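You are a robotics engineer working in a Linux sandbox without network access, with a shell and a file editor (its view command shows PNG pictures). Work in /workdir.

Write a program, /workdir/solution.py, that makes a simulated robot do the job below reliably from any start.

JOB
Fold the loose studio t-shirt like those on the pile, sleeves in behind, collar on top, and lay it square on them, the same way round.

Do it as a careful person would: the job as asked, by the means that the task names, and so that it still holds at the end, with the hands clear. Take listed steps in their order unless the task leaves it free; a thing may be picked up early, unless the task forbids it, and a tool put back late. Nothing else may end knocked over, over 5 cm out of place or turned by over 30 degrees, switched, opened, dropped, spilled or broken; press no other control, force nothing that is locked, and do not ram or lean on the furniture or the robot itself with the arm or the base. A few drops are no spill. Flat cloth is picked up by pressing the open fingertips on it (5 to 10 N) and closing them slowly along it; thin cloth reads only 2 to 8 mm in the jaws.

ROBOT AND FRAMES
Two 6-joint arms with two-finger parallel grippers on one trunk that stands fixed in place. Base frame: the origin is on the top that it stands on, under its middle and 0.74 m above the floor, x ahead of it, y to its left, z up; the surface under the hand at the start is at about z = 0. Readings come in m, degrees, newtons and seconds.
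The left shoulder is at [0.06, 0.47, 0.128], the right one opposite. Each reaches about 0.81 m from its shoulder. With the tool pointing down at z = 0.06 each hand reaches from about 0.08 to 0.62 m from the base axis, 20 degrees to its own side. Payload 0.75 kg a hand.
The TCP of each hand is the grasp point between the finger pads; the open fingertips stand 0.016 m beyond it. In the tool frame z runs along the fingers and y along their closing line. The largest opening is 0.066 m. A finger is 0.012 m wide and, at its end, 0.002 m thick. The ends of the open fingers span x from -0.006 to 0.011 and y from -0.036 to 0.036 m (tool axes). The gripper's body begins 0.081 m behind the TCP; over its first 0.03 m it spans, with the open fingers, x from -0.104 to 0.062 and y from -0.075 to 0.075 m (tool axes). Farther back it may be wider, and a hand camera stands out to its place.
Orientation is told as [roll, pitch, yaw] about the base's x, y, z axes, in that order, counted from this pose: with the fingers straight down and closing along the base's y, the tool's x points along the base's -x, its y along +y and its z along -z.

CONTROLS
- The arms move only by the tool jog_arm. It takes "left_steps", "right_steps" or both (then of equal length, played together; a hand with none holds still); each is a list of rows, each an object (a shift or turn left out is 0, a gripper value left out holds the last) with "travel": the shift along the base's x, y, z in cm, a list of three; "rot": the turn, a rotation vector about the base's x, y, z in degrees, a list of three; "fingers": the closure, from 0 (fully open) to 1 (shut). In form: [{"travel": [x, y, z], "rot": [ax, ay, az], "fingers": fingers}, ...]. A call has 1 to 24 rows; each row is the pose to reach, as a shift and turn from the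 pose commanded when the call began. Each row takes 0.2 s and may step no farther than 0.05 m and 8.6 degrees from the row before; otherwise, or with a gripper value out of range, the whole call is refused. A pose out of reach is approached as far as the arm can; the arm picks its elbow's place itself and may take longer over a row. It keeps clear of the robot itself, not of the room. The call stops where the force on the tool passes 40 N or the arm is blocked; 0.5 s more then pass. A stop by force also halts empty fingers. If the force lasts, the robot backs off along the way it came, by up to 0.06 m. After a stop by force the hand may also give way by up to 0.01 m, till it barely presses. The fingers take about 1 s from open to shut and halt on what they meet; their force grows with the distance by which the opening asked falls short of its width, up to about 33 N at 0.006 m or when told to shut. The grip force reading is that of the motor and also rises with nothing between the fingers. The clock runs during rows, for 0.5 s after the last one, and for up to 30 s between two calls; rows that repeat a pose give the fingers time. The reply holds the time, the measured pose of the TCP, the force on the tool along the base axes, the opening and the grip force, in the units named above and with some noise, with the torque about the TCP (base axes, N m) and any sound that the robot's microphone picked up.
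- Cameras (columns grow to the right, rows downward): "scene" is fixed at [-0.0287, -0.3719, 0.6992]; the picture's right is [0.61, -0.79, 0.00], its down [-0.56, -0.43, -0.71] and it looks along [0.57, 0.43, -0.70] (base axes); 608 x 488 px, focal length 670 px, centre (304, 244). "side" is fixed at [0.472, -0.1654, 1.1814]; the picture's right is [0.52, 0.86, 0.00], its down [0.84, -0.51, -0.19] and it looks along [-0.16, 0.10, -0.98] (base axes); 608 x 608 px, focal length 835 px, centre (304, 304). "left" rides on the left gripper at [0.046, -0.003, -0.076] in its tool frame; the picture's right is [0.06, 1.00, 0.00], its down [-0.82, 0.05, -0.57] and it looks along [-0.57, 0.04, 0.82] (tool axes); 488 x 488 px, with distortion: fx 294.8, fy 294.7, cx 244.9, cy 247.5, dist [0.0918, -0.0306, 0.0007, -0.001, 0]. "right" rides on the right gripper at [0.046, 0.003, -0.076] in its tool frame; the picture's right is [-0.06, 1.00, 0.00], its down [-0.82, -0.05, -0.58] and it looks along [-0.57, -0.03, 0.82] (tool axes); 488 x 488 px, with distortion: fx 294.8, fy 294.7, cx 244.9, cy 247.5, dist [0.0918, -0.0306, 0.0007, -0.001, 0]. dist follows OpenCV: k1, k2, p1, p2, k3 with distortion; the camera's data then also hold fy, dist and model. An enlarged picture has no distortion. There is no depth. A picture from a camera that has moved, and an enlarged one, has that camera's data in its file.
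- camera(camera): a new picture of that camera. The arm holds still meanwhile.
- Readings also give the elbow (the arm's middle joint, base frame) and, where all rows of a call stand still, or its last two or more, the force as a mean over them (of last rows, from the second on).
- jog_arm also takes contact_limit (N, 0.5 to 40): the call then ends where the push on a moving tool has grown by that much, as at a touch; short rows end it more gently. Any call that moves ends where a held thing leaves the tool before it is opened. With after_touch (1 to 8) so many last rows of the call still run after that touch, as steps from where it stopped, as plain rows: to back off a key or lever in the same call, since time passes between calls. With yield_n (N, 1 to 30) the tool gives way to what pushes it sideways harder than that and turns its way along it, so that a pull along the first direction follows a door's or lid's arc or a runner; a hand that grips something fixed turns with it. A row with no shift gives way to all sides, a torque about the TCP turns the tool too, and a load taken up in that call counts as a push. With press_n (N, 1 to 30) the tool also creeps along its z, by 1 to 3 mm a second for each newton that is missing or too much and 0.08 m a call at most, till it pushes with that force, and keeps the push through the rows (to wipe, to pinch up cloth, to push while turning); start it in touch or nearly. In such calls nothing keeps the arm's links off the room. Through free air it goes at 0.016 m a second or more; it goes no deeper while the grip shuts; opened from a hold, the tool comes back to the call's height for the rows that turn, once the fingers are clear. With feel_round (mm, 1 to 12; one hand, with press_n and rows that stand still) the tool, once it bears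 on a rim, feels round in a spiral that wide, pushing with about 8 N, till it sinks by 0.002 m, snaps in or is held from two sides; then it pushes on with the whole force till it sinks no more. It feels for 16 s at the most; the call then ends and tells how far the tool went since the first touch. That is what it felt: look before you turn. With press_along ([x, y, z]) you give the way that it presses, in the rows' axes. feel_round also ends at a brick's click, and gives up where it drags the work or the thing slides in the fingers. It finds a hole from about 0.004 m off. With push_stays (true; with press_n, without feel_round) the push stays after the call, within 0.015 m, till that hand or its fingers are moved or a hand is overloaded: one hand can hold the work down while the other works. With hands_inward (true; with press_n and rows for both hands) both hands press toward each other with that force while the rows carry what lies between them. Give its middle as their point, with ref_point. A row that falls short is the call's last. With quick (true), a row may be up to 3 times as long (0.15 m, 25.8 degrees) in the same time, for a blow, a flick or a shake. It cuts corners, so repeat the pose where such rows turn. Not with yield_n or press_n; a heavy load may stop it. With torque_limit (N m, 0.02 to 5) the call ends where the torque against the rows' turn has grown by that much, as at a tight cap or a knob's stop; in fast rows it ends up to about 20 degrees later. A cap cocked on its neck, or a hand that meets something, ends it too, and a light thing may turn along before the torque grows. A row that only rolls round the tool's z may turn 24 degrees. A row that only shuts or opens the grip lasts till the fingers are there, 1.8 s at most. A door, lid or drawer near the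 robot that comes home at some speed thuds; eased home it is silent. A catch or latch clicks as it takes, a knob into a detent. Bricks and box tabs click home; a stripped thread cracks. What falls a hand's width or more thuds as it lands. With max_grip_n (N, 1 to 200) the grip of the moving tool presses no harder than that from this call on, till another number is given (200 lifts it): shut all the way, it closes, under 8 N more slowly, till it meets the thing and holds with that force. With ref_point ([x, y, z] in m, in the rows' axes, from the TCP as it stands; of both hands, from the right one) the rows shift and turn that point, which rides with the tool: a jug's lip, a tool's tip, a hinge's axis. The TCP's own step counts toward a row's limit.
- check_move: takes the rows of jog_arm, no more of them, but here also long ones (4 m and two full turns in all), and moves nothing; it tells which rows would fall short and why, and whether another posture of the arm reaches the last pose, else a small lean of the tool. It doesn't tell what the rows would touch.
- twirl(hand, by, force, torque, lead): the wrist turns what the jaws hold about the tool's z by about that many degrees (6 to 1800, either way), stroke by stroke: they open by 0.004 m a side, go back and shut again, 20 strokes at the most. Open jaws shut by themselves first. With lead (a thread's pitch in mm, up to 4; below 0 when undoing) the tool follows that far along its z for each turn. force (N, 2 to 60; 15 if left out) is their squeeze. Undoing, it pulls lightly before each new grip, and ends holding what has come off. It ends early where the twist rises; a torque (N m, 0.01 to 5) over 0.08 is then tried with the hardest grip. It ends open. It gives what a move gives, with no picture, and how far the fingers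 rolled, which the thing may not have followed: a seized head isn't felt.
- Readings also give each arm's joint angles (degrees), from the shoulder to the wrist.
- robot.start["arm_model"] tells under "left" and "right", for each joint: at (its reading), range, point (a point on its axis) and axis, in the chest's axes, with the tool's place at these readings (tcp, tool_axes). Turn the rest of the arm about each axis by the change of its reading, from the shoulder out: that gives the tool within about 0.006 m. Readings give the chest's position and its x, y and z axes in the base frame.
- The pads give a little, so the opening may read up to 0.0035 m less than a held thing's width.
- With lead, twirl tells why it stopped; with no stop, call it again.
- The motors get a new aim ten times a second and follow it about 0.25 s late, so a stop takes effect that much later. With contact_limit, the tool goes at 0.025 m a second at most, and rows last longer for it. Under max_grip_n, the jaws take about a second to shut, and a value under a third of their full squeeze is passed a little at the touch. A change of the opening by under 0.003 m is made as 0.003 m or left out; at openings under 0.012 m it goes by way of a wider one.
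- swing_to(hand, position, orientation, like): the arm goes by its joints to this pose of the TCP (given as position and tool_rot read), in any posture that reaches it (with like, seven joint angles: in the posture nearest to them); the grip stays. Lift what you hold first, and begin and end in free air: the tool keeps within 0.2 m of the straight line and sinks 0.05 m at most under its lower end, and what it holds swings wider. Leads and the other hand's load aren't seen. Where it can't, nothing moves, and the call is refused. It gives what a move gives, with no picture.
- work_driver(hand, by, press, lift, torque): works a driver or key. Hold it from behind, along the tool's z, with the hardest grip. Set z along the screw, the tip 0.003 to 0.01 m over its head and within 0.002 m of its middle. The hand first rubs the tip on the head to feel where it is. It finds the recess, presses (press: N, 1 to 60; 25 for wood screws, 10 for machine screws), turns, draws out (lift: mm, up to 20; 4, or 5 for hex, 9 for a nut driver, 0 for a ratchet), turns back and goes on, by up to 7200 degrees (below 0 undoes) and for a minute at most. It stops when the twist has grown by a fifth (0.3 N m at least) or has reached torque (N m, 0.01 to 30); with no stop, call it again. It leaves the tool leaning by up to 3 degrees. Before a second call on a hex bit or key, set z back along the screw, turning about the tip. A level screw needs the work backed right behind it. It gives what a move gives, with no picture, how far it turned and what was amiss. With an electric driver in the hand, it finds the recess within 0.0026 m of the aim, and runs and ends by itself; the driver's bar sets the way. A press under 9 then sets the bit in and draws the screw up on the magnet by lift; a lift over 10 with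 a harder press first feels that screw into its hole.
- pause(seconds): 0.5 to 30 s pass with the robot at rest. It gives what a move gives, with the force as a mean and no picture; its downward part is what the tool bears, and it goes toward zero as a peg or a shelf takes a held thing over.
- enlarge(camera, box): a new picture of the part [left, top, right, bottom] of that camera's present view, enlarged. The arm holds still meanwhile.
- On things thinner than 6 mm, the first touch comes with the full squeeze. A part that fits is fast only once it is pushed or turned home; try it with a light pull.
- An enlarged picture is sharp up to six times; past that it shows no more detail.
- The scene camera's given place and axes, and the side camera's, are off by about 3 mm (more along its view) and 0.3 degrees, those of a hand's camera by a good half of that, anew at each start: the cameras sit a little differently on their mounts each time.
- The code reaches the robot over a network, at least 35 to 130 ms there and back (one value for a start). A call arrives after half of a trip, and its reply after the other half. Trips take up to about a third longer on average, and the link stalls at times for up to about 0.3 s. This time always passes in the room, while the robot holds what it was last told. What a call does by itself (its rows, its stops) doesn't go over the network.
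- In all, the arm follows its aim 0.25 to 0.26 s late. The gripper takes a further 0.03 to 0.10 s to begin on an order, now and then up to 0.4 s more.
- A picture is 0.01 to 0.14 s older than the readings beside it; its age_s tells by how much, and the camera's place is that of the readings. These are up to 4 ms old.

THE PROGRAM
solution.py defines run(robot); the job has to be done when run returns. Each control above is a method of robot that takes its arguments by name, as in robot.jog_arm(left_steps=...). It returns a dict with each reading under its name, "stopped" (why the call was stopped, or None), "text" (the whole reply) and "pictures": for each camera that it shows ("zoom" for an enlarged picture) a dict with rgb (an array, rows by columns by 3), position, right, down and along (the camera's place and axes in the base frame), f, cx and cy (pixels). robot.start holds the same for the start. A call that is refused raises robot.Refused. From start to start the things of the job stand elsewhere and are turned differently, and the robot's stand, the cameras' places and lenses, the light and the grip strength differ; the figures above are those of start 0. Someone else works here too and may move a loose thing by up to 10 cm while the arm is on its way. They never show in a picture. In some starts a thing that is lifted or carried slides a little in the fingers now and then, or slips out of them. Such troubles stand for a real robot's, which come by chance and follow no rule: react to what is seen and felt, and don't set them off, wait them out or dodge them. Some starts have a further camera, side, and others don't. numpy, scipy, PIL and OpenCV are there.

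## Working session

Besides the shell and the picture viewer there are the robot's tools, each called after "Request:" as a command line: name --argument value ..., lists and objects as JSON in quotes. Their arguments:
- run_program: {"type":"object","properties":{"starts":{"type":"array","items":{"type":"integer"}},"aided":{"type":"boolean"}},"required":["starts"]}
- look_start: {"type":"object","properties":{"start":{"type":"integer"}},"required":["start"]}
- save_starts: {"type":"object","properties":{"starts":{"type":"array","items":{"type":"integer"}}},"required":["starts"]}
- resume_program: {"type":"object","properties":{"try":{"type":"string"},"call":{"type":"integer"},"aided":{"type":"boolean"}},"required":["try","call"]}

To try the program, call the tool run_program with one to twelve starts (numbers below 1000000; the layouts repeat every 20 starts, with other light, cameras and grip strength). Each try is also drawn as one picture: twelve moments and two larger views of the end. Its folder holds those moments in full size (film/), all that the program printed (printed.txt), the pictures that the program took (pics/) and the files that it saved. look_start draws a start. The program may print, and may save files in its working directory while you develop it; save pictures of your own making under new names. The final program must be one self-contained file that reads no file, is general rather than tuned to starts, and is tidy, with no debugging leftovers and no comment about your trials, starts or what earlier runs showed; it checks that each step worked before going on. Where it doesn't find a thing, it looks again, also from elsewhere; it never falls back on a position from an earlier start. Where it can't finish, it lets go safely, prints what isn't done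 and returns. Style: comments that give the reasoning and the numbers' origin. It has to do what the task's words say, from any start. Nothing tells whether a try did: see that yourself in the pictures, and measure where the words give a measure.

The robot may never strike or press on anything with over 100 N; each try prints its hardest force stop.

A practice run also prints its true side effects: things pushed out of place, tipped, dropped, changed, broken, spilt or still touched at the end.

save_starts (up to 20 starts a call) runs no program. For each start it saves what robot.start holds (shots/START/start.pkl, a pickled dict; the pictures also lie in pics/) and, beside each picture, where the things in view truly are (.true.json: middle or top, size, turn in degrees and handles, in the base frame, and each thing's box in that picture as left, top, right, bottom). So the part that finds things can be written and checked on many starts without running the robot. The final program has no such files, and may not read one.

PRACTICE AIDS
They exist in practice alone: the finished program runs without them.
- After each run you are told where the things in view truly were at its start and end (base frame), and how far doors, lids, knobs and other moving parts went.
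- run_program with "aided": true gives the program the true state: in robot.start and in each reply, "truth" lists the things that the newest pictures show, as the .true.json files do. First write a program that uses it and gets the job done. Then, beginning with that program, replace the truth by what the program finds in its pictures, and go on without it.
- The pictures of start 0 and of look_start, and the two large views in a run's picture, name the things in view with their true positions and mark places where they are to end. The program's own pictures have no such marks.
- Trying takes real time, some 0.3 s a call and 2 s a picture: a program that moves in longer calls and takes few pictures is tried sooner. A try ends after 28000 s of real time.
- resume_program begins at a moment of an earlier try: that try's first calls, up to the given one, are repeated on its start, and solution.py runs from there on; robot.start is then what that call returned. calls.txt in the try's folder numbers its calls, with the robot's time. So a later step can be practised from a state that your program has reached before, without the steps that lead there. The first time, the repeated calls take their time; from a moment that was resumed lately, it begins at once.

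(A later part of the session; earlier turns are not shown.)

View /workdir/view/m.png

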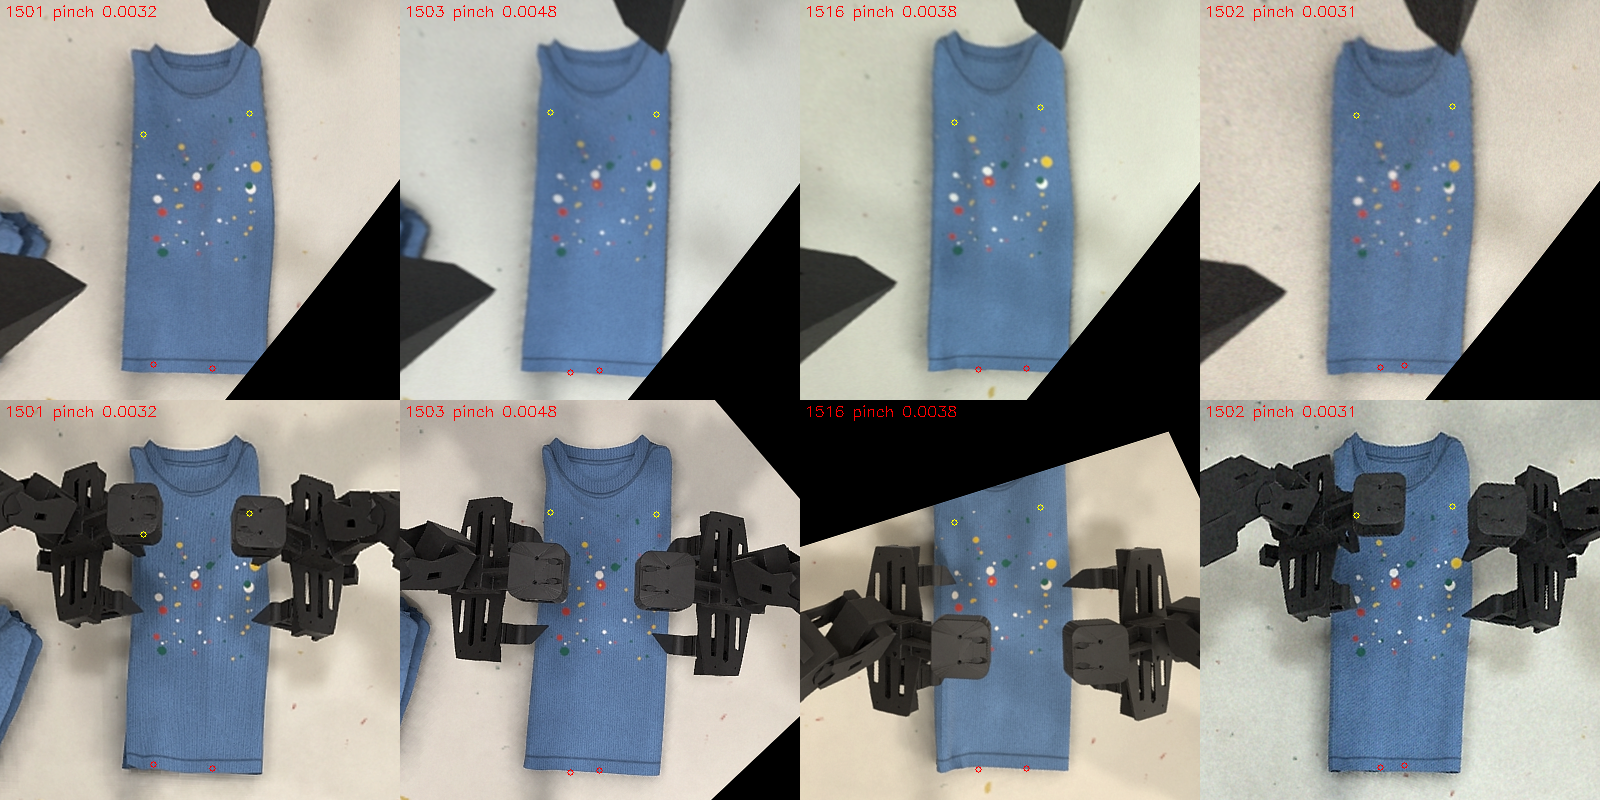

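```bash
cd /workdir/dev && cp final_030.py ../solution.py && ls && cat mk.sh && wc -l h0.py m2.py p2.py j3.py && cat h0.py m2.py
```

```text
_mp.py
a1.py
cmp.py
common.py
dbg.py
dbg1.py
e1.py
e10.py
e11.py
e12.py
e13.py
e14.py
e2.py
e3.py
e4.py
e5.py
e6.py
e7.py
e8.py
e9.py
ends.txt
fake.py
fake2.py
fe.py
final_030.py
fit.py
fit2.py
fs.py
grid.py
h0.py
h1.py
h2.py
h3.py
hc.py
hf.py
hf2.py
hm.py
hr.py
hs.py
j1.py
j1_022.py
j1_024.py
j1_025.py
j1_026.py
j1_028.py
j1_030.py
j2.py
j3.py
jp.py
lib0.py
lib1.py
lib2.py
lib3.py
lib4.py
lib5.py
m0.py
m1.py
m1_025.py
m1_028.py
m2.py
mk.sh
mont.py
off.py
ov.py
p0.py
p1.py
p1_025.py
p1_028.py
p2.py
pe.py
pf.py
pf2.py
pics.py
pn.py
rg.py
seq.py
sf.py
st.py
t1.py
t2.py
t3.py
t4.py
t5.py
t6.py
t7.py
t8.py
tk.py
top.py
tops.py
uv.py
v1.py
x0.py
x1.py
x2.py
#!/bin/bash
cd /workdir/dev; cat "$@" > /workdir/solution.py; python3 -m py_compile /workdir/solution.py && echo built; date
   11 h0.py
  302 m2.py
  242 p2.py
  372 j3.py
  927 total
"""Folds the loose t-shirt like those on the pile and lays it square on them.

The shirt lies face up and has to end face up, so every fold goes underneath:
1. Both hands pinch the left fold line and lift the shirt. Its right side, hanging lowest, is laid
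   face down, the body is drawn back over it, and the left side is dragged under: a strip remains.
2. The strip is lifted by its middle and laid down with the collar half on top of the hem half.
3. The left hand tows this packet onto the pile, centres it if need be, and pats it flat.
Each step begins by finding the shirt in the shape that the step before must have left.

Lengths are in m and angles in degrees. A garment's "along" points to its collar, its "across" to the left of that.
"""
import cv2
import numpy as np
from scipy import ndimage, optimize
from scipy.spatial.transform import Rotation

HANDS = ('left', 'right')
SIDE = {'left': 1, 'right': -1}
UP = np.array([0.0, 0.0, 1.0])


class Trouble(Exception):
    """A step went wrong; the text says how."""


class Again(Trouble):
    """A step went wrong in a way that another attempt may mend."""


# ---------------------------------------------------------------- geometry


def unit(a):
    return a / np.linalg.norm(a)


def axes(heading):
    """Level unit vectors along a heading (degrees from base x) and to its left."""
    c, s = np.cos(np.radians(heading)), np.sin(np.radians(heading))
    return np.array([c, s, 0.0]), np.array([-s, c, 0.0])


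def heading_of(a):
    return np.degrees(np.arctan2(a[1], a[0]))


def wrap(angle):
    return (angle + 180) % 360 - 180


def turn(vector):
    """Rotation matrix of a rotation vector in degrees."""
    return cv2.Rodrigues(np.radians(np.asarray(vector, float)))[0]


def turn_between(a, b):
    """Rotation vector (degrees, base axes) that takes orientation a to b."""
    return Rotation.from_matrix(b @ a.T).as_rotvec(degrees=True)


FINGERS_DOWN = np.diag([-1.0, 1.0, -1.0])


def tool(heading, lean=0.0):
    """Tool that closes across the heading, its fingers leaning along it."""
    return turn(-lean * axes(heading)[1]) @ turn(heading * UP) @ FINGERS_DOWN


def between(start, goal, step):
    """Even steps from start to goal ({hand: (position, rot)}), none over step (m) or a row's turn."""
    spins = {h: turn_between(start[h][1], goal[h][1]) for h in goal}
    count = max(max(np.linalg.norm(goal[h][0] - start[h][0]) / step, np.linalg.norm(spins[h]) / 8.3) for h in goal)
    count = max(1, int(np.ceil(count)))
    for k in np.arange(1, count + 1) / count:
        yield {h: (start[h][0] + k * (goal[h][0] - start[h][0]), turn(k * spins[h]) @ start[h][1]) for h in goal}


# -------------------------------------------------------------------- arms

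TIP = 0.016        # fingertips beyond the TCP
OPEN = 0.066       # widest opening
EMPTY = 0.0012     # jaws that read less hold no cloth


class Arm:
    """Kinematics of one arm, and where its soft joints come to rest."""

    # Measured on this type of arm: a joint trails its command by so many degrees in the direction of
    # travel (friction), and sags by so many degrees for each metre of the levers named in trail().
    FRICTION = np.array([0.14, 1.07, 0.32, 0.2, 0.1, 0.0])
    SAG = (-5.2, 6.6, -1.2, 4.3)

    def __init__(self, model, chest):
        self.joints = [j for j, a in enumerate(model['axis']) if np.any(a)]
        self.zero = np.array(model['at'])[self.joints]
        self.axis = [unit(np.array(model['axis'][j])) for j in self.joints]
        self.point = np.array(model['point'])[self.joints] + chest
        self.tcp = np.array(model['tcp']) + chest
        self.axes = np.array(model['tool_axes']).T
        self.shoulder, elbow, wrist = self.point[[1, 2, 4]]
        self.upper, self.fore, self.hand = (
            np.linalg.norm(d) for d in (elbow - self.shoulder, wrist - elbow, self.tcp - wrist))

    def chain(self, q):
        """TCP, tool axes and the joints' points and axes at joint angles q."""
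        rot, shift, points, dirs = np.eye(3), np.zeros(3), [], []
        for axis, point, angle in zip(self.axis, self.point, q - self.zero):
            points.append(rot @ point + shift)
            dirs.append(rot @ axis)
            step = turn(axis * angle)
            shift, rot = rot @ (point - step @ point) + shift, rot @ step
        return rot @ self.tcp + shift, rot @ self.axes, np.array(points), np.array(dirs)

    def misread(self, q, bias):
        """(spin, shift) that take places on the hand as read to the true ones, the joints being off by bias."""
        read, true = self.chain(q), self.chain(q + bias)
        spin = true[1] @ read[1].T
        return spin, true[0] - spin @ read[0]

    def follow(self, q, tcp, rot):
        """Joint angles for a pose near that of q (damped Newton steps)."""
        for _ in range(3):
            p, r, points, dirs = self.chain(q)
            jac = np.hstack([np.cross(dirs, p - points), dirs]).T
            miss = np.r_[tcp - p, np.radians(turn_between(r, rot))]
            q = q + np.degrees(np.linalg.solve(jac.T @ jac + 1e-4 * np.eye(6), jac.T @ miss))
        return q

    def trail(self, q, drift):
        """Command minus resting place of the TCP; drift is each joint's last direction (-1 to 1)."""
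        p, _, points, dirs = self.chain(q)

        def lever(joint, load):
            return np.cross(load - points[joint], UP) @ dirs[joint]
        angles = self.FRICTION * drift
        angles[1] += self.SAG[0] * lever(1, points[2]) + self.SAG[1] * lever(1, points[4])
        angles[2] += self.SAG[2] * lever(2, points[4])
        angles[4] += self.SAG[3] * lever(4, p)
        return np.radians(angles) @ np.cross(dirs, p - points)

    def slack(self, tip, rot):
        """How far (about m) a fingertip pose lies inside the comfortable reach; below 0 it is outside."""
        wrist = tip - (TIP + self.hand) * rot[:, 2] - self.shoulder
        dist, out = np.linalg.norm(wrist), np.hypot(*wrist[:2])
        spare = self.upper + self.fore - 0.026 - dist      # keep the elbow off its stretched pose
        if spare < -0.02 or dist < 0.1:
            return min(spare, dist - 0.2)
        rise = np.arctan2(wrist[2], out) + np.arccos(
            (self.upper ** 2 + dist ** 2 - self.fore ** 2) / (2 * self.upper * dist))
        elbow = self.upper * np.r_[np.cos(rise) * wrist[:2] / out, np.sin(rise)]
        bend = np.degrees(np.arccos(np.clip(unit(wrist - elbow) @ rot[:, 2], -1, 1)))
        # The wrist bends to 126 degrees and the upper arm sinks to about 10 above level. It must not
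        # lean back past upright either: a wall may stand right behind the shoulder.
        return min(spare, (115 - bend) * 0.003, (np.degrees(rise) - 13) * 0.005, (92 - np.degrees(rise)) * 0.004)

    def eased(self, tip, rot):
        """rot, leaned from or toward the shoulder as little as the reach needs."""
        across = axes(heading_of(tip - self.shoulder))[1]
        tries = []
        for lean in sorted(range(-40, 71, 2), key=abs):
            tries.append(turn(-lean * across) @ rot)
            if self.slack(tip, tries[-1]) >= 0:
                return tries[-1]
        return max(tries, key=lambda r: self.slack(tip, r))

    def grip(self, tip, heading):
        """(heading, lean) of a tool in reach of tip whose fingertips both meet the top, near (heading, 0)."""
        def cost(choice):
            rot = tool(*choice)
            slack = min(self.slack(tip + z * UP, rot) for z in (0, 0.03))
            wrist = tip - (TIP + self.hand) * rot[:, 2]
            cramped = max(0, 0.17 - np.hypot(*wrist[:2]))       # by the trunk
            sprawl = max(0, choice[1] - 32)                     # the forearm would come near the other hand
            return 2 * abs(choice[0] - heading) + abs(choice[1]) + 20 * sprawl + 1e4 * max(0, -slack) + 1e3 * cramped
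        return min(((heading + s, l) for s in range(-60, 61, 5) for l in range(-12, 45, 4)), key=cost)

    def lookout(self, target, distance):
        """Fingertip pose from which the hand's camera sees target, as nearly from above as can be."""
        def pose(choice):
            heading = heading_of(target - self.shoulder) + choice[0]
            rot = tool(heading, choice[1])
            # The part of the picture that the fingers leave free lies about 16 degrees ahead of them.
            sight = turn(-16 * axes(heading)[1]) @ rot[:, 2]
            return target - distance * sight - rot @ [0.046, 0, -0.076 - TIP], rot

        def cost(choice):
            tip, rot = pose(choice)
            trunk = min(np.hypot(*p[:2]) for p in (tip, tip + rot @ [0.06, 0, -0.12]))
            cramped = max(0, 0.005 - self.slack(tip, rot)) + max(0, 0.17 - trunk)
            return abs(choice[1] + 16) + 0.1 * abs(choice[0]) + 1e4 * cramped
        swings = np.sign(self.shoulder[1]) * np.arange(-30, 91, 15)      # toward the working heading, straight ahead
        return pose(min(((s, l) for s in swings for l in range(-25, 41, 5)), key=cost))


class Hands:
    """Moves the fingertips through given poses, making up for the joints' softness and bias."""

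    def __init__(self, robot):
        self.robot, self.reading = robot, robot.start
        chest = np.array(robot.start['chest position'])
        self.arm = {h: Arm(robot.start['arm_model'][h], chest) for h in HANDS}
        self.bias = {h: np.zeros(6) for h in HANDS}        # true minus read joint angles
        self.sent = {h: self.read(h) for h in HANDS}       # the commanded pose
        self.drift = {h: np.zeros(6) for h in HANDS}
        self.offset = {}                                   # what Arm.trail leaves unexplained
        self.holding = set()
        self.learn(HANDS)

    def read(self, hand):
        rot = Rotation.from_euler('xyz', self.reading[hand + '_tool_rot'], degrees=True).as_matrix()
        return np.array(self.reading[hand + '_position'], float), rot @ FINGERS_DOWN

    def angles(self, hand):
        return np.array(self.reading[hand + '_joint angles'], float)[self.arm[hand].joints]

    def width(self, hand):
        return self.reading[hand + '_grip_width']

    def pose(self, hand):
        """True place of the TCP, and the tool's axes as commanded."""
        spin, shift = self.arm[hand].misread(self.angles(hand), self.bias[hand])
        return spin @ self.read(hand)[0] + shift, spin @ self.sent[hand][1]

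    def tip(self, hand):
        tcp, rot = self.pose(hand)
        return tcp + TIP * rot[:, 2], rot

    def learn(self, hands):
        for h in hands:
            self.offset[h] = self.sent[h][0] - self.read(h)[0] - self.arm[h].trail(self.angles(h), self.drift[h])

    def send(self, rows, **options):
        """Run rows, each {hand: (tcp, rot, opening or None)} as read. Gives how many of them ran."""
        hands = list(rows[0])
        for first in range(0, len(rows), 24):
            part = rows[first:first + 24]
            steps = {h + '_steps': [
                {'travel': ((p - self.sent[h][0]) * 100).tolist(), 'rot': turn_between(self.sent[h][1], r).tolist(),
                 **({} if gap is None else {'fingers': float(np.clip(1 - gap / OPEN, 0, 1))})}
                for p, r, gap in (row[h] for row in part)] for h in hands}
            self.reading = self.robot.jog_arm(**steps, **options)
            if self.reading['stopped'] or 'out of reach' in self.reading['text']:
                self.sent.update({h: self.read(h) for h in hands})
                self.learn(hands)
                return first + int(np.argmin(
                    [sum(np.linalg.norm(row[h][0] - self.sent[h][0]) for h in hands) for row in part]))
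            self.sent.update({h: part[-1][h][:2] for h in hands})
        return len(rows)

    def plan(self, ways, step, gap):
        """Rows through ways, and for each row the number of the way that it leads to."""
        now = {h: self.tip(h) for h in ways[0]}
        q = {h: self.arm[h].follow(self.angles(h), *self.pose(h)) for h in now}
        last = {h: self.sent[h] for h in now}
        rows, leads_to = [], []
        for number, way in enumerate(ways):
            goal = {h: (tip, self.arm[h].eased(tip, rot)) for h, (tip, rot) in way.items()}
            for poses in between(now, goal, step):
                aim = {}
                for h, (tip, rot) in poses.items():
                    arm = self.arm[h]
                    r = arm.eased(tip, rot)
                    p = tip - TIP * r[:, 2]
                    before, q[h] = q[h], arm.follow(q[h], p, r)
                    self.drift[h] = np.clip(self.drift[h] + (q[h] - before) / 0.3, -1, 1)
                    spin, shift = arm.misread(q[h] - self.bias[h], self.bias[h])
                    aim[h] = (spin.T @ (p - shift) + arm.trail(q[h], self.drift[h]) + self.offset[h], spin.T @ r)
                for row in between(last, aim, 0.049):
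                    rows.append({h: (*row[h], gap) for h in row})
                    leads_to.append(number)
                last = aim
            now = goal
        return rows, leads_to

    def move(self, *ways, step=0.03, gap=None, free=True):
        """Go through ways, each {hand: (fingertip, rot)}, in rows of about step (m).

        free says that the hands end in free air, so that their miss can be learned from.
        """
        gently = {}
        for _ in range(3):
            rows, leads_to = self.plan(ways, step, gap)
            ran = self.send(rows, **gently)
            for h in self.holding:
                if self.width(h) < EMPTY:
                    raise Again(f'the cloth slipped from the {h} hand')
            if ran == len(rows):
                if free:
                    self.learn(ways[0])
                return
            if self.reading['stopped'] and 'left the tool' not in self.reading['stopped']:
                if gently:
                    raise Trouble('a hand met something')
                # The force is reckoned from the motors and may leap in free air, so feel the way on once, slowly.
                gently = dict(contact_limit=30)
            ways = ways[leads_to[ran]:]
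            if len(ways) == 1 and all(np.linalg.norm(self.tip(h)[0] - p) < 0.012 for h, (p, _) in ways[0].items()):
                return
        raise Trouble('a pose is out of reach')

    def fingers(self, hands, *gaps, **options):
        self.send([{h: (*self.sent[h], gap) for h in hands} for gap in gaps], **options)

    def pinch(self, grips, gap):
        """From above grips, press the open fingertips on the cloth and close them along it."""
        self.move({h: (p + 0.04 * UP, r) for h, (p, r) in grips.items()}, step=0.04, gap=gap)
        self.move({h: (p + 0.012 * UP, r) for h, (p, r) in grips.items()}, free=False)
        press = dict(press_n=8, press_along=[0, 0, -1])
        self.fingers(grips, *[gap] * 5, **press)
        self.fingers(grips, *np.arange(gap - 0.006, 0.012, -0.006), 0, **press)
        self.fingers(grips, 0)
        self.learn(grips)
        return min(self.width(h) for h in grips)
```

```bash
cd /workdir/dev && cat j3.py
```

```text
# ----------------------------------------------------------------- the job

ANY_HEADING = range(-180, 180, 10)
ATTEMPTS = 4

# The folds are laid where both arms reach the whole length of the shirt, well short of the pile.
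STRIP_PLACE = np.array([0.335, -0.075, 0.0])
PACKET_PLACE = np.array([0.335, -0.05, 0.0])
# An idle hand waits out of the other one's way and view.
PARK = {'left': (np.array([0.32, 0.24, 0.22]), tool(-45)), 'right': (np.array([0.3, -0.33, 0.22]), tool(40))}
# Looks at these places cover the part of the top on which the left hand can lay something down.
LEFT_ZONES = [np.array([x, y, 0.0]) for x, y in ((0.28, 0.24), (0.42, 0.24), (0.2, 0.2), (0.35, 0.4))]

# Where the hands pinch the flat shirt, as (along, across): by the hem and by the shoulder, just inside the left
# edge of a strip as wide as the pile. Jaws opened to PIN_GAP gather a pleat thick enough to carry the shirt.
PINS = {'left': (-0.1835, 0.075), 'right': (0.1585, 0.069)}
PIN_GAP = 0.042
# The pins' way down from their highest point, as (across, up) from the strip's middle. In the first OUTWARD rows
# they go to the right, so that the hanging right side lands face down up to its fold line. In the others they come
# back on an arc about that line, which lays the body over it and drags the left side, hanging from the pins, under.
# The shoulder's arc is the higher one, since its sleeve has to trail instead of crumpling.
SWING = {
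    'left': [(0.06, 0.297), (-0.034, 0.217), (-0.103, 0.161), (-0.147, 0.125), (-0.115, 0.12),
             (-0.069, 0.084), (-0.033, 0.047), (0.006, 0.032), (0.042, 0.026), (0.073, 0.016)],
    'right': [(0.06, 0.297), (-0.034, 0.217), (-0.095, 0.168), (-0.133, 0.139), (-0.102, 0.136),
              (-0.063, 0.115), (-0.028, 0.098), (0.006, 0.07), (0.035, 0.041), (0.06, 0.016)]}
OUTWARD = 4

INSET = 0.029      # wide open jaws this far inside an edge have one fingertip just beyond it: they take all layers
GATHER = 0.018     # closing there draws the rest of the packet this far toward the hand
PILE_HALF = np.array([0.0995, 0.09])       # half the flat shirt's length folded once; half the pile's width
TOLERANCE = 0.025                          # of the edges of a neat stack


def edge_at(piece, outline, ahead, side):
    """How far to the left (side 1) or right (-1) of its middle the edge of piece runs, so far ahead."""
    near = (np.abs(outline[:, 0] - ahead) < 0.025) & (np.abs(outline[:, 1] - side * piece.width / 2) < 0.03)
    return np.median(outline[near, 1]) if near.any() else side * piece.width / 2


def shifted(way, shift):
    return {h: (tip + shift, rot) for h, (tip, rot) in way.items()}


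class Job:
    def __init__(self, robot):
        self.hands = Hands(robot)
        self.eyes = Eyes(robot, self.hands)
        self.pile = None
        self.fold = None        # the partly folded shirt, as last seen or laid
        self.span = None        # the widest measure of the folded shirt
        self.taken = {}         # where the hands that are at the cloth took it

    # ---- looking

    def watch(self, hand, target, distance):
        """A view of target from that hand, the other one being parked."""
        way = {**PARK, hand: self.hands.arm[hand].lookout(target, distance)}
        self.hands.move(way, step=0.045, gap=OPEN)
        return self.eyes.look(hand)

    def find_shirt(self):
        """The flat shirt. The fixed cameras place it; until the pile is known its outline also sets them all right."""
        eyes = self.eyes
        for attempt in range(ATTEMPTS):
            left = self.watch('left', STRIP_PLACE + [0.04 * attempt, 0, 0], 0.48)
            fixed = eyes.look(*eyes.fixed)
            known = [self.pile] if self.pile else []
            shirt = eyes.find(FLAT, fixed, ANY_HEADING, known) or eyes.find(FLAT, left, ANY_HEADING, known)
            if shirt is None:
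                continue
            right = self.watch('right', shirt.centre, 0.5)
            views = left + right + fixed + eyes.look('left')
            if not known:
                for view in left + right:
                    eyes.aim(view, shirt)
            shirt, = eyes.fit(views, [shirt], known, cameras=() if known else list(eyes.spread))
            piles = [p for p in [eyes.search(PILE, views, ANY_HEADING, [shirt])] if p]
            if min(eyes.agreement(v, shirt, piles) for v in (left, right, views)) > 0.7:
                return shirt
        raise Trouble('no shirt was found lying flat')

    def find_pile(self, shirt):
        """Look down on the pile; the print lies at the end away from the collar."""
        eyes = self.eyes
        targets = ([self.pile.centre] if self.pile else []) + LEFT_ZONES
        for _ in range(2 * len(LEFT_ZONES)):
            if not targets:
                break
            target = targets.pop(0)
            views = self.watch('left', target + PILE_TOP * UP, 0.38)
            pile = eyes.find(PILE, views, ANY_HEADING, [shirt])
            if pile is None:
                continue
            dots = eyes.printed(views, pile)
            if np.linalg.norm(pile.centre - target) > 0.04:
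                targets.insert(0, pile.centre)
            elif dots is not None:
                # The bright dots lie mostly to one side: 25 degrees off the shirt's length.
                quarters = np.round(wrap(heading_of(-dots) - 25 - pile.heading) / 90)
                pile = Piece(PILE, [*pile.centre[:2], wrap(pile.heading + 90 * quarters), *PILE.size])
                self.pile, = eyes.fit(views, [pile], [shirt])
                if eyes.agreement(views, self.pile, [shirt]) > 0.75:
                    return
        raise Trouble('the pile was not found')

    def find_fold(self, distance):
        """The partly folded shirt and its outline. Finding it in its new shape shows that the fold worked."""
        eyes, laid = self.eyes, self.fold
        for _ in range(ATTEMPTS):
            target = self.fold.centre
            # The errors of several views largely cancel in the fit; the outline is taken from the steepest.
            views = self.watch('left', target, distance) + eyes.look(*eyes.fixed)
            steep = self.watch('right', target, distance)
            piece = eyes.find(laid.shape, views + steep, laid.heading + np.arange(-40, 41, 10), [self.pile])
            if piece is None:
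                continue
            self.fold = piece
            if np.linalg.norm(piece.centre - target) < 0.05 and eyes.agreement(steep, piece, [self.pile]) > 0.5:
                return piece, eyes.outline(steep, piece, [self.pile])
        raise Trouble('the shirt was not found in the shape that the last fold should have left')

    def stack_outline(self):
        """The outline of the pile with the shirt on it, from the pile's middle."""
        stack = Piece(STACK, self.pile.values)
        for distance in (0.43, 0.36, 0.5):
            views = self.watch('left', stack.at(0, 0, PILE_TOP), distance)
            outline = self.eyes.outline(views, stack, rim=0.15)
            if len(outline) > 30:
                return outline
        raise Trouble('the pile was lost from sight')

    # ---- taking and letting go

    def take(self, grips, gap, least, pieces=()):
        """Pinch the cloth at grips and lift it a little, unless one of the pieces has been moved meanwhile.

        A pinch thinner than least has missed layers. Gives where the fingertips took the cloth.
        """
        hands = self.hands
        hands.move(shifted(grips, 0.075 * UP), step=0.04, gap=gap)
        views = self.eyes.look(*self.eyes.fixed) if pieces else []
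        for piece in pieces:
            others = [p for p in (*pieces, self.pile) if p is not piece]
            if self.eyes.agreement(views, piece, others, unseen=1) < 0.45:
                hands.move(shifted(grips, 0.16 * UP))
                raise Again('something was moved')
        self.taken = grips
        if hands.pinch(grips, gap) < least:
            raise Again('the pinch was too thin')
        touched = {h: hands.tip(h)[0] for h in grips}
        self.taken = {h: (np.r_[touched[h][:2], tip[2]], rot) for h, (tip, rot) in grips.items()}
        hands.holding = set(grips)
        hands.move(shifted(self.taken, 0.04 * UP))
        if min(hands.width(h) for h in grips) < 0.7 * least:
            raise Again('layers slipped out of the pinch')
        return touched

    def let_go(self, gap, *ways):
        """Open the hands that are at the cloth and take them away through ways."""
        self.hands.holding = set()
        self.hands.fingers(self.taken, gap)
        self.taken = {}
        for way in ways:
            self.hands.move(way, step=0.04, free=way is ways[-1])

    def put_back(self):
        """Break off: lay down what is still held where it was taken, and lift the hands clear."""
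        hands, taken = self.hands, self.taken
        if taken:
            lifted, hands.holding = hands.holding, set()
            if lifted and any(hands.width(h) > EMPTY for h in taken):
                hands.move(shifted(taken, 0.04 * UP), shifted(taken, 0.008 * UP), free=False)
            self.let_go(0.05, shifted({h: hands.tip(h) for h in taken}, 0.12 * UP))

    # ---- the steps

    def bring_nearer(self, shirt):
        """Draw the flat shirt toward the left arm till that hand can pinch upright. Gives whether it was drawn.

        A slanted pinch at the hem leaves its corner sticking out of the folds.
        """
        hands = self.hands
        # Drawn by the sleeve and the hem on the side that leads, the shirt stays flat.
        tips = {'left': shirt.at(0.095, 0.185, 0.002), 'right': shirt.at(-0.175, 0.12, 0.002)}
        toward = axes(heading_of(hands.arm['left'].shoulder - tips['right']))[0]
        cuff = np.array([shirt.at(0.1, 0.238), shirt.at(0.018, 0.187)])
        draw, pin = 0, shirt.at(*PINS['left'], 0.002)
        for farther in (0.04, 0.055, 0.07):
            heading, lean = hands.arm['left'].grip(pin + draw * toward, shirt.heading)
            upright = heading == shirt.heading and lean <= 0
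            if upright or self.pile.distance(cuff + farther * toward).min() < 0.02:
                break
            draw = farther
        if not draw:
            return False
        grips = {h: (tip, tool(*hands.arm[h].grip(tip, shirt.heading))) for h, tip in tips.items()}
        hands.move(shifted(grips, 0.18 * UP), step=0.045)
        self.take(grips, 0.036, 0.0015, [shirt])
        end = shifted(self.taken, (draw - 0.01) * toward)       # the pinch and the lift make up the rest
        hands.move(shifted(end, 0.04 * UP), shifted(end, 0.006 * UP), free=False)
        self.let_go(0.04, shifted(end, 0.12 * UP))
        hands.move({'right': PARK['right']}, step=0.045)
        return True

    def fold_sides(self, attempt):
        """Fold both sides with their sleeves in behind, leaving a strip at STRIP_PLACE with its collar ahead."""
        hands = self.hands
        shirt = self.find_shirt()
        self.find_pile(shirt)
        if self.bring_nearer(shirt):
            shirt = self.find_shirt()
        slants = {h: hands.arm[h].grip(shirt.at(*PINS[h], 0.002), shirt.heading) for h in HANDS}
        # Jaws that close at a slant are set farther in, so that both fingertips stay on the cloth.
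        inward = {h: SIDE[h] * PIN_GAP / 4 * abs(np.sin(np.radians(slants[h][0] - shirt.heading))) for h in HANDS}
        grips = {h: (shirt.at(*PINS[h], 0.002) + inward[h] * shirt.along, tool(*slants[h])) for h in HANDS}
        # The right hand comes in from its own side, clear of the left one.
        hands.move({h: (p + 0.18 * UP - 0.04 * (h == 'right') * shirt.across, r) for h, (p, r) in grips.items()},
                   step=0.045)
        taken = self.take(grips, PIN_GAP + 0.004 * attempt, 0.0024, [shirt])
        # The hands keep the fold line between them just taut.
        pins = {h: shirt.local(taken[h])[0] + inward[h] - SIDE[h] * 0.002 for h in HANDS}
        # Pressed on the flat shirt a hand reads 0.005 m high. Half of any difference is an error of its height,
        # which would shift the fold line; the other half is the joints' give.
        raised = {h: np.clip((taken[h][2] - 0.005) / 2, -0.004, 0.004) for h in HANDS}

        def held(places, share=1.0):
            """The hands with their pins at places (across, up), that share of the way from the shirt to the strip."""
            centre = shirt.centre + share * (STRIP_PLACE - shirt.centre)
            along, across = axes((1 - share) * shirt.heading)
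            way = {}
            for h, (side, z) in zip(HANDS, places):
                heading, lean = slants[h][0] - share * shirt.heading, slants[h][1]
                rot = tool(heading, lean)
                if h == 'left':     # leaned toward its own shoulder, it reaches the far end of the swing
                    rot = turn(-18 * share * along) @ tool(heading, lean * (1 - share))
                way[h] = (centre + pins[h] * along + side * across + (z + raised[h]) * UP, rot)
            return way
        # From 0.35 m up the right sleeve, 0.31 m from the pins, hangs free.
        hands.move(*[held([(PINS[h][1] + share * (0.095 - PINS[h][1]), z) for h in HANDS], share)
                     for share, z in ((0.3, 0.142), (0.6, 0.222), (0.85, 0.292), (1, 0.35))], step=0.04)
        hands.fingers(HANDS, None, None, None)      # the cloth stops swaying
        swing = [held(places) for places in zip(*SWING.values())]
        hands.move(*swing[:OUTWARD])
        hands.move(*swing[OUTWARD:-1])
        hands.move(swing[-1], free=False)
        # Leaving outward draws the pleats open.
        self.let_go(0.03, held([(0.088, 0.047), (0.08, 0.047)]), held([(0.1, 0.112), (0.085, 0.112)]))
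        self.fold = Piece(STRIP, [*STRIP_PLACE[:2], 0, *STRIP.size])

    def fold_in_half(self, attempt):
        """Fold the strip's hem half under its collar half, leaving a packet at PACKET_PLACE."""
        hands = self.hands
        strip, outline = self.find_fold(0.48)
        # Each attempt takes the edges at a slightly different place. All layers there read 0.005 m or more.
        shift, inset, least = [(0, 0.021, 0.005), (-0.008, 0.026, 0.0044), (0.008, 0.018, 0.003),
                               (0, 0.024, 0.003)][attempt]
        # The collar half is made a little the longer one, so that it covers the hem.
        ahead = shift - 0.004
        # The jaws close along the strip; leaning outward keeps the two hands' bodies apart.
        grips = {h: (strip.at(ahead, edge_at(strip, outline, ahead, SIDE[h]) - SIDE[h] * inset, 0.006),
                     tool(strip.heading - 90 * SIDE[h], 33)) for h in HANDS}
        hands.move({h: (strip.at(ahead, SIDE[h] * 0.19, 0.16), grips[h][1]) for h in HANDS}, step=0.045)
        taken = self.take(grips, 0.06, least, [strip])
        middle = (taken['left'] + taken['right']) / 2 * [1, 1, 0]
        reach = np.linalg.norm((taken['left'] - taken['right'])[:2]) / 2
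        heading = np.clip(self.pile.heading, -10, 20)       # like the pile, as far as both arms can turn it

        def held(ahead, z, roll=0, share=1.0, out=0.003):
            """The hands with the fold so far ahead of the packet's middle and so high, pulling outward by out."""
            yaw = share * (heading - strip.heading)
            along, across = axes(strip.heading + yaw)
            centre = middle + share * (PACKET_PLACE - middle) + ahead * along + z * UP
            return {h: (centre + SIDE[h] * (reach + out) * across, turn(-roll * across) @ turn(yaw * UP) @ grips[h][1])
                    for h in HANDS}
        # Up till both halves just hang free: any higher and the sleeves spread. Then back and down on an arc,
        # so that the two ends land together and the cloth is laid out taut from them.
        hands.move(held(0.07, 0.14, share=0.5), held(0.2, 0.215))
        hands.move(held(0.175, 0.185), held(0.1, 0.155, 4), held(0.02, 0.11, 9), held(-0.06, 0.042, 12),
                   step=0.049, free=False)
        # The fingers leave backward, which draws the pleat out into a plain fold.
        self.let_go(0.03, held(-0.11, 0.047, 12), held(-0.11, 0.087, 12, out=0.017), held(-0.11, 0.152, 12, out=0.1))
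        self.fold = Piece(PACKET, [*PACKET_PLACE[:2], heading, *PACKET.size])

    def lay_on_pile(self, attempt):
        """Tow the packet by its left edge up onto the pile, which is beyond the right hand's reach."""
        hands = self.hands
        packet, outline = self.find_fold(0.4)
        self.span = np.ptp(outline[:, 1])
        self.find_pile(packet)
        pile = self.pile
        # A towed packet swings in behind the hand, so the pinch lies on the line of the tow through its middle.
        slant = 0.7 * np.clip(wrap(heading_of(pile.centre - packet.centre) - heading_of(pile.across)), -20, 45)
        ahead = 0.002 - (packet.width / 2 - INSET) * np.tan(np.radians(slant))
        aside = edge_at(packet, outline, ahead, 1) - INSET
        # The slight lean puts the outer fingertip on the top while the inner one is on the packet.
        tip, rot = packet.at(ahead, aside, 0.006), turn(-5 * packet.along) @ tool(packet.heading)
        hands.move({'left': (tip + 0.18 * UP, rot)}, step=0.045)
        self.take({'left': (tip, rot)}, OPEN, 0.005 - 0.0007 * attempt, [packet, pile])
        # The heavier collar end lags by some 2.5 degrees and 0.004 m.
        onward = axes(pile.heading + slant + 2.5)[1]
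        end = pile.at(ahead + 0.004, aside - GATHER)

        def held(short, z):
            return {'left': (end - short * onward + z * UP, turn((pile.heading - packet.heading) * UP) @ rot)}
        try:
            # High enough to ride over the pile's edge, low enough for the packet to keep its shape.
            hands.move(held(0.2, 0.075), held(0.13, 0.098), held(0.07, 0.11), held(0.03, 0.11), held(0.005, 0.085),
                       held(0, 0.06), step=0.04, free=False)
        except Again:
            # A packet that slipped out well over the pile is left to the centring.
            if pile.distance(hands.tip('left')[0][None])[0] > -0.04:
                raise
        self.let_go(0.05, held(-0.02, 0.07), held(-0.02, 0.12))

    def centre_on_pile(self, attempt):
        """If the packet overhangs one side of the pile by nearly the tolerance, draw it over by its other edge."""
        hands, pile = self.hands, self.pile
        outline = self.stack_outline()
        ahead, farthest = outline[np.abs(outline[:, 1]).argmax()]
        side = -np.sign(farthest)
        # The other edge shows against the top only where it overhangs too; else it follows from the packet's width.
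        other = (side * outline[:, 1]).max()
        other = other if other > PILE_HALF[1] + 0.007 else self.span - abs(farthest)
        shift = (abs(farthest) - other) / 2
        if abs(farthest) < PILE_HALF[1] + 0.8 * TOLERANCE or shift < 0.012:
            return
        tip = pile.at(np.clip(ahead / 2, -0.03, 0.03), side * (other - 0.008 - INSET), PILE_TOP + 0.006)
        grip = {'left': (tip, turn(-5 * side * pile.along) @ tool(*hands.arm['left'].grip(tip, pile.heading)))}
        hands.move(shifted(grip, 0.14 * UP), step=0.045)
        self.take(grip, OPEN, 0.003)
        end = shifted(grip, side * (shift - 0.03) * pile.across)        # the pinch and the lift make up the rest
        hands.move(shifted(end, (0.03 + 0.4 * shift) * UP), shifted(end, 0.013 * UP), free=False)
        end = shifted(end, side * 0.02 * pile.across)
        self.let_go(0.05, shifted(end, 0.023 * UP), shifted(end, 0.08 * UP))

    def smooth(self, attempt):
        """Pat the shirt down to the thickness of those under it with the open fingertips."""
        pile = self.pile
        rot = tool(*self.hands.arm['left'].grip(pile.at(0, 0, PILE_TOP), pile.heading))
        spots = [(0.04, 0.04), (-0.01, 0.04), (-0.06, 0.04), (-0.06, -0.04), (-0.01, -0.04), (0.04, -0.04)]
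        ways = [{'left': (pile.at(*spot, PILE_TOP + z), rot)} for spot in spots for z in (0.06, 0.012, 0.012, 0.06)]
        self.hands.move(shifted(ways[0], 0.04 * UP), step=0.045, gap=0.05)
        self.hands.move(*ways, step=0.025)

    def do(self):
        for step in (self.fold_sides, self.fold_in_half, self.lay_on_pile, self.centre_on_pile, self.smooth):
            for attempt in range(ATTEMPTS):
                try:
                    step(attempt)
                    break
                except Again as reason:
                    if attempt == ATTEMPTS - 1:
                        raise
                    print('Trying again:', reason)
                    self.put_back()
        beyond = (np.abs(self.stack_outline()).max(0) - PILE_HALF).max()
        if beyond > TOLERANCE:
            raise Trouble(f'the stack stands out by {100 * beyond:.1f} cm from where the pile lay')


def run(robot):
    job = Job(robot)
    try:
        job.do()
    except (Trouble, robot.Refused) as trouble:
        print('Not done:', trouble)
        try:
            job.put_back()
        except (Trouble, robot.Refused):
            job.hands.fingers(HANDS, OPEN)
```

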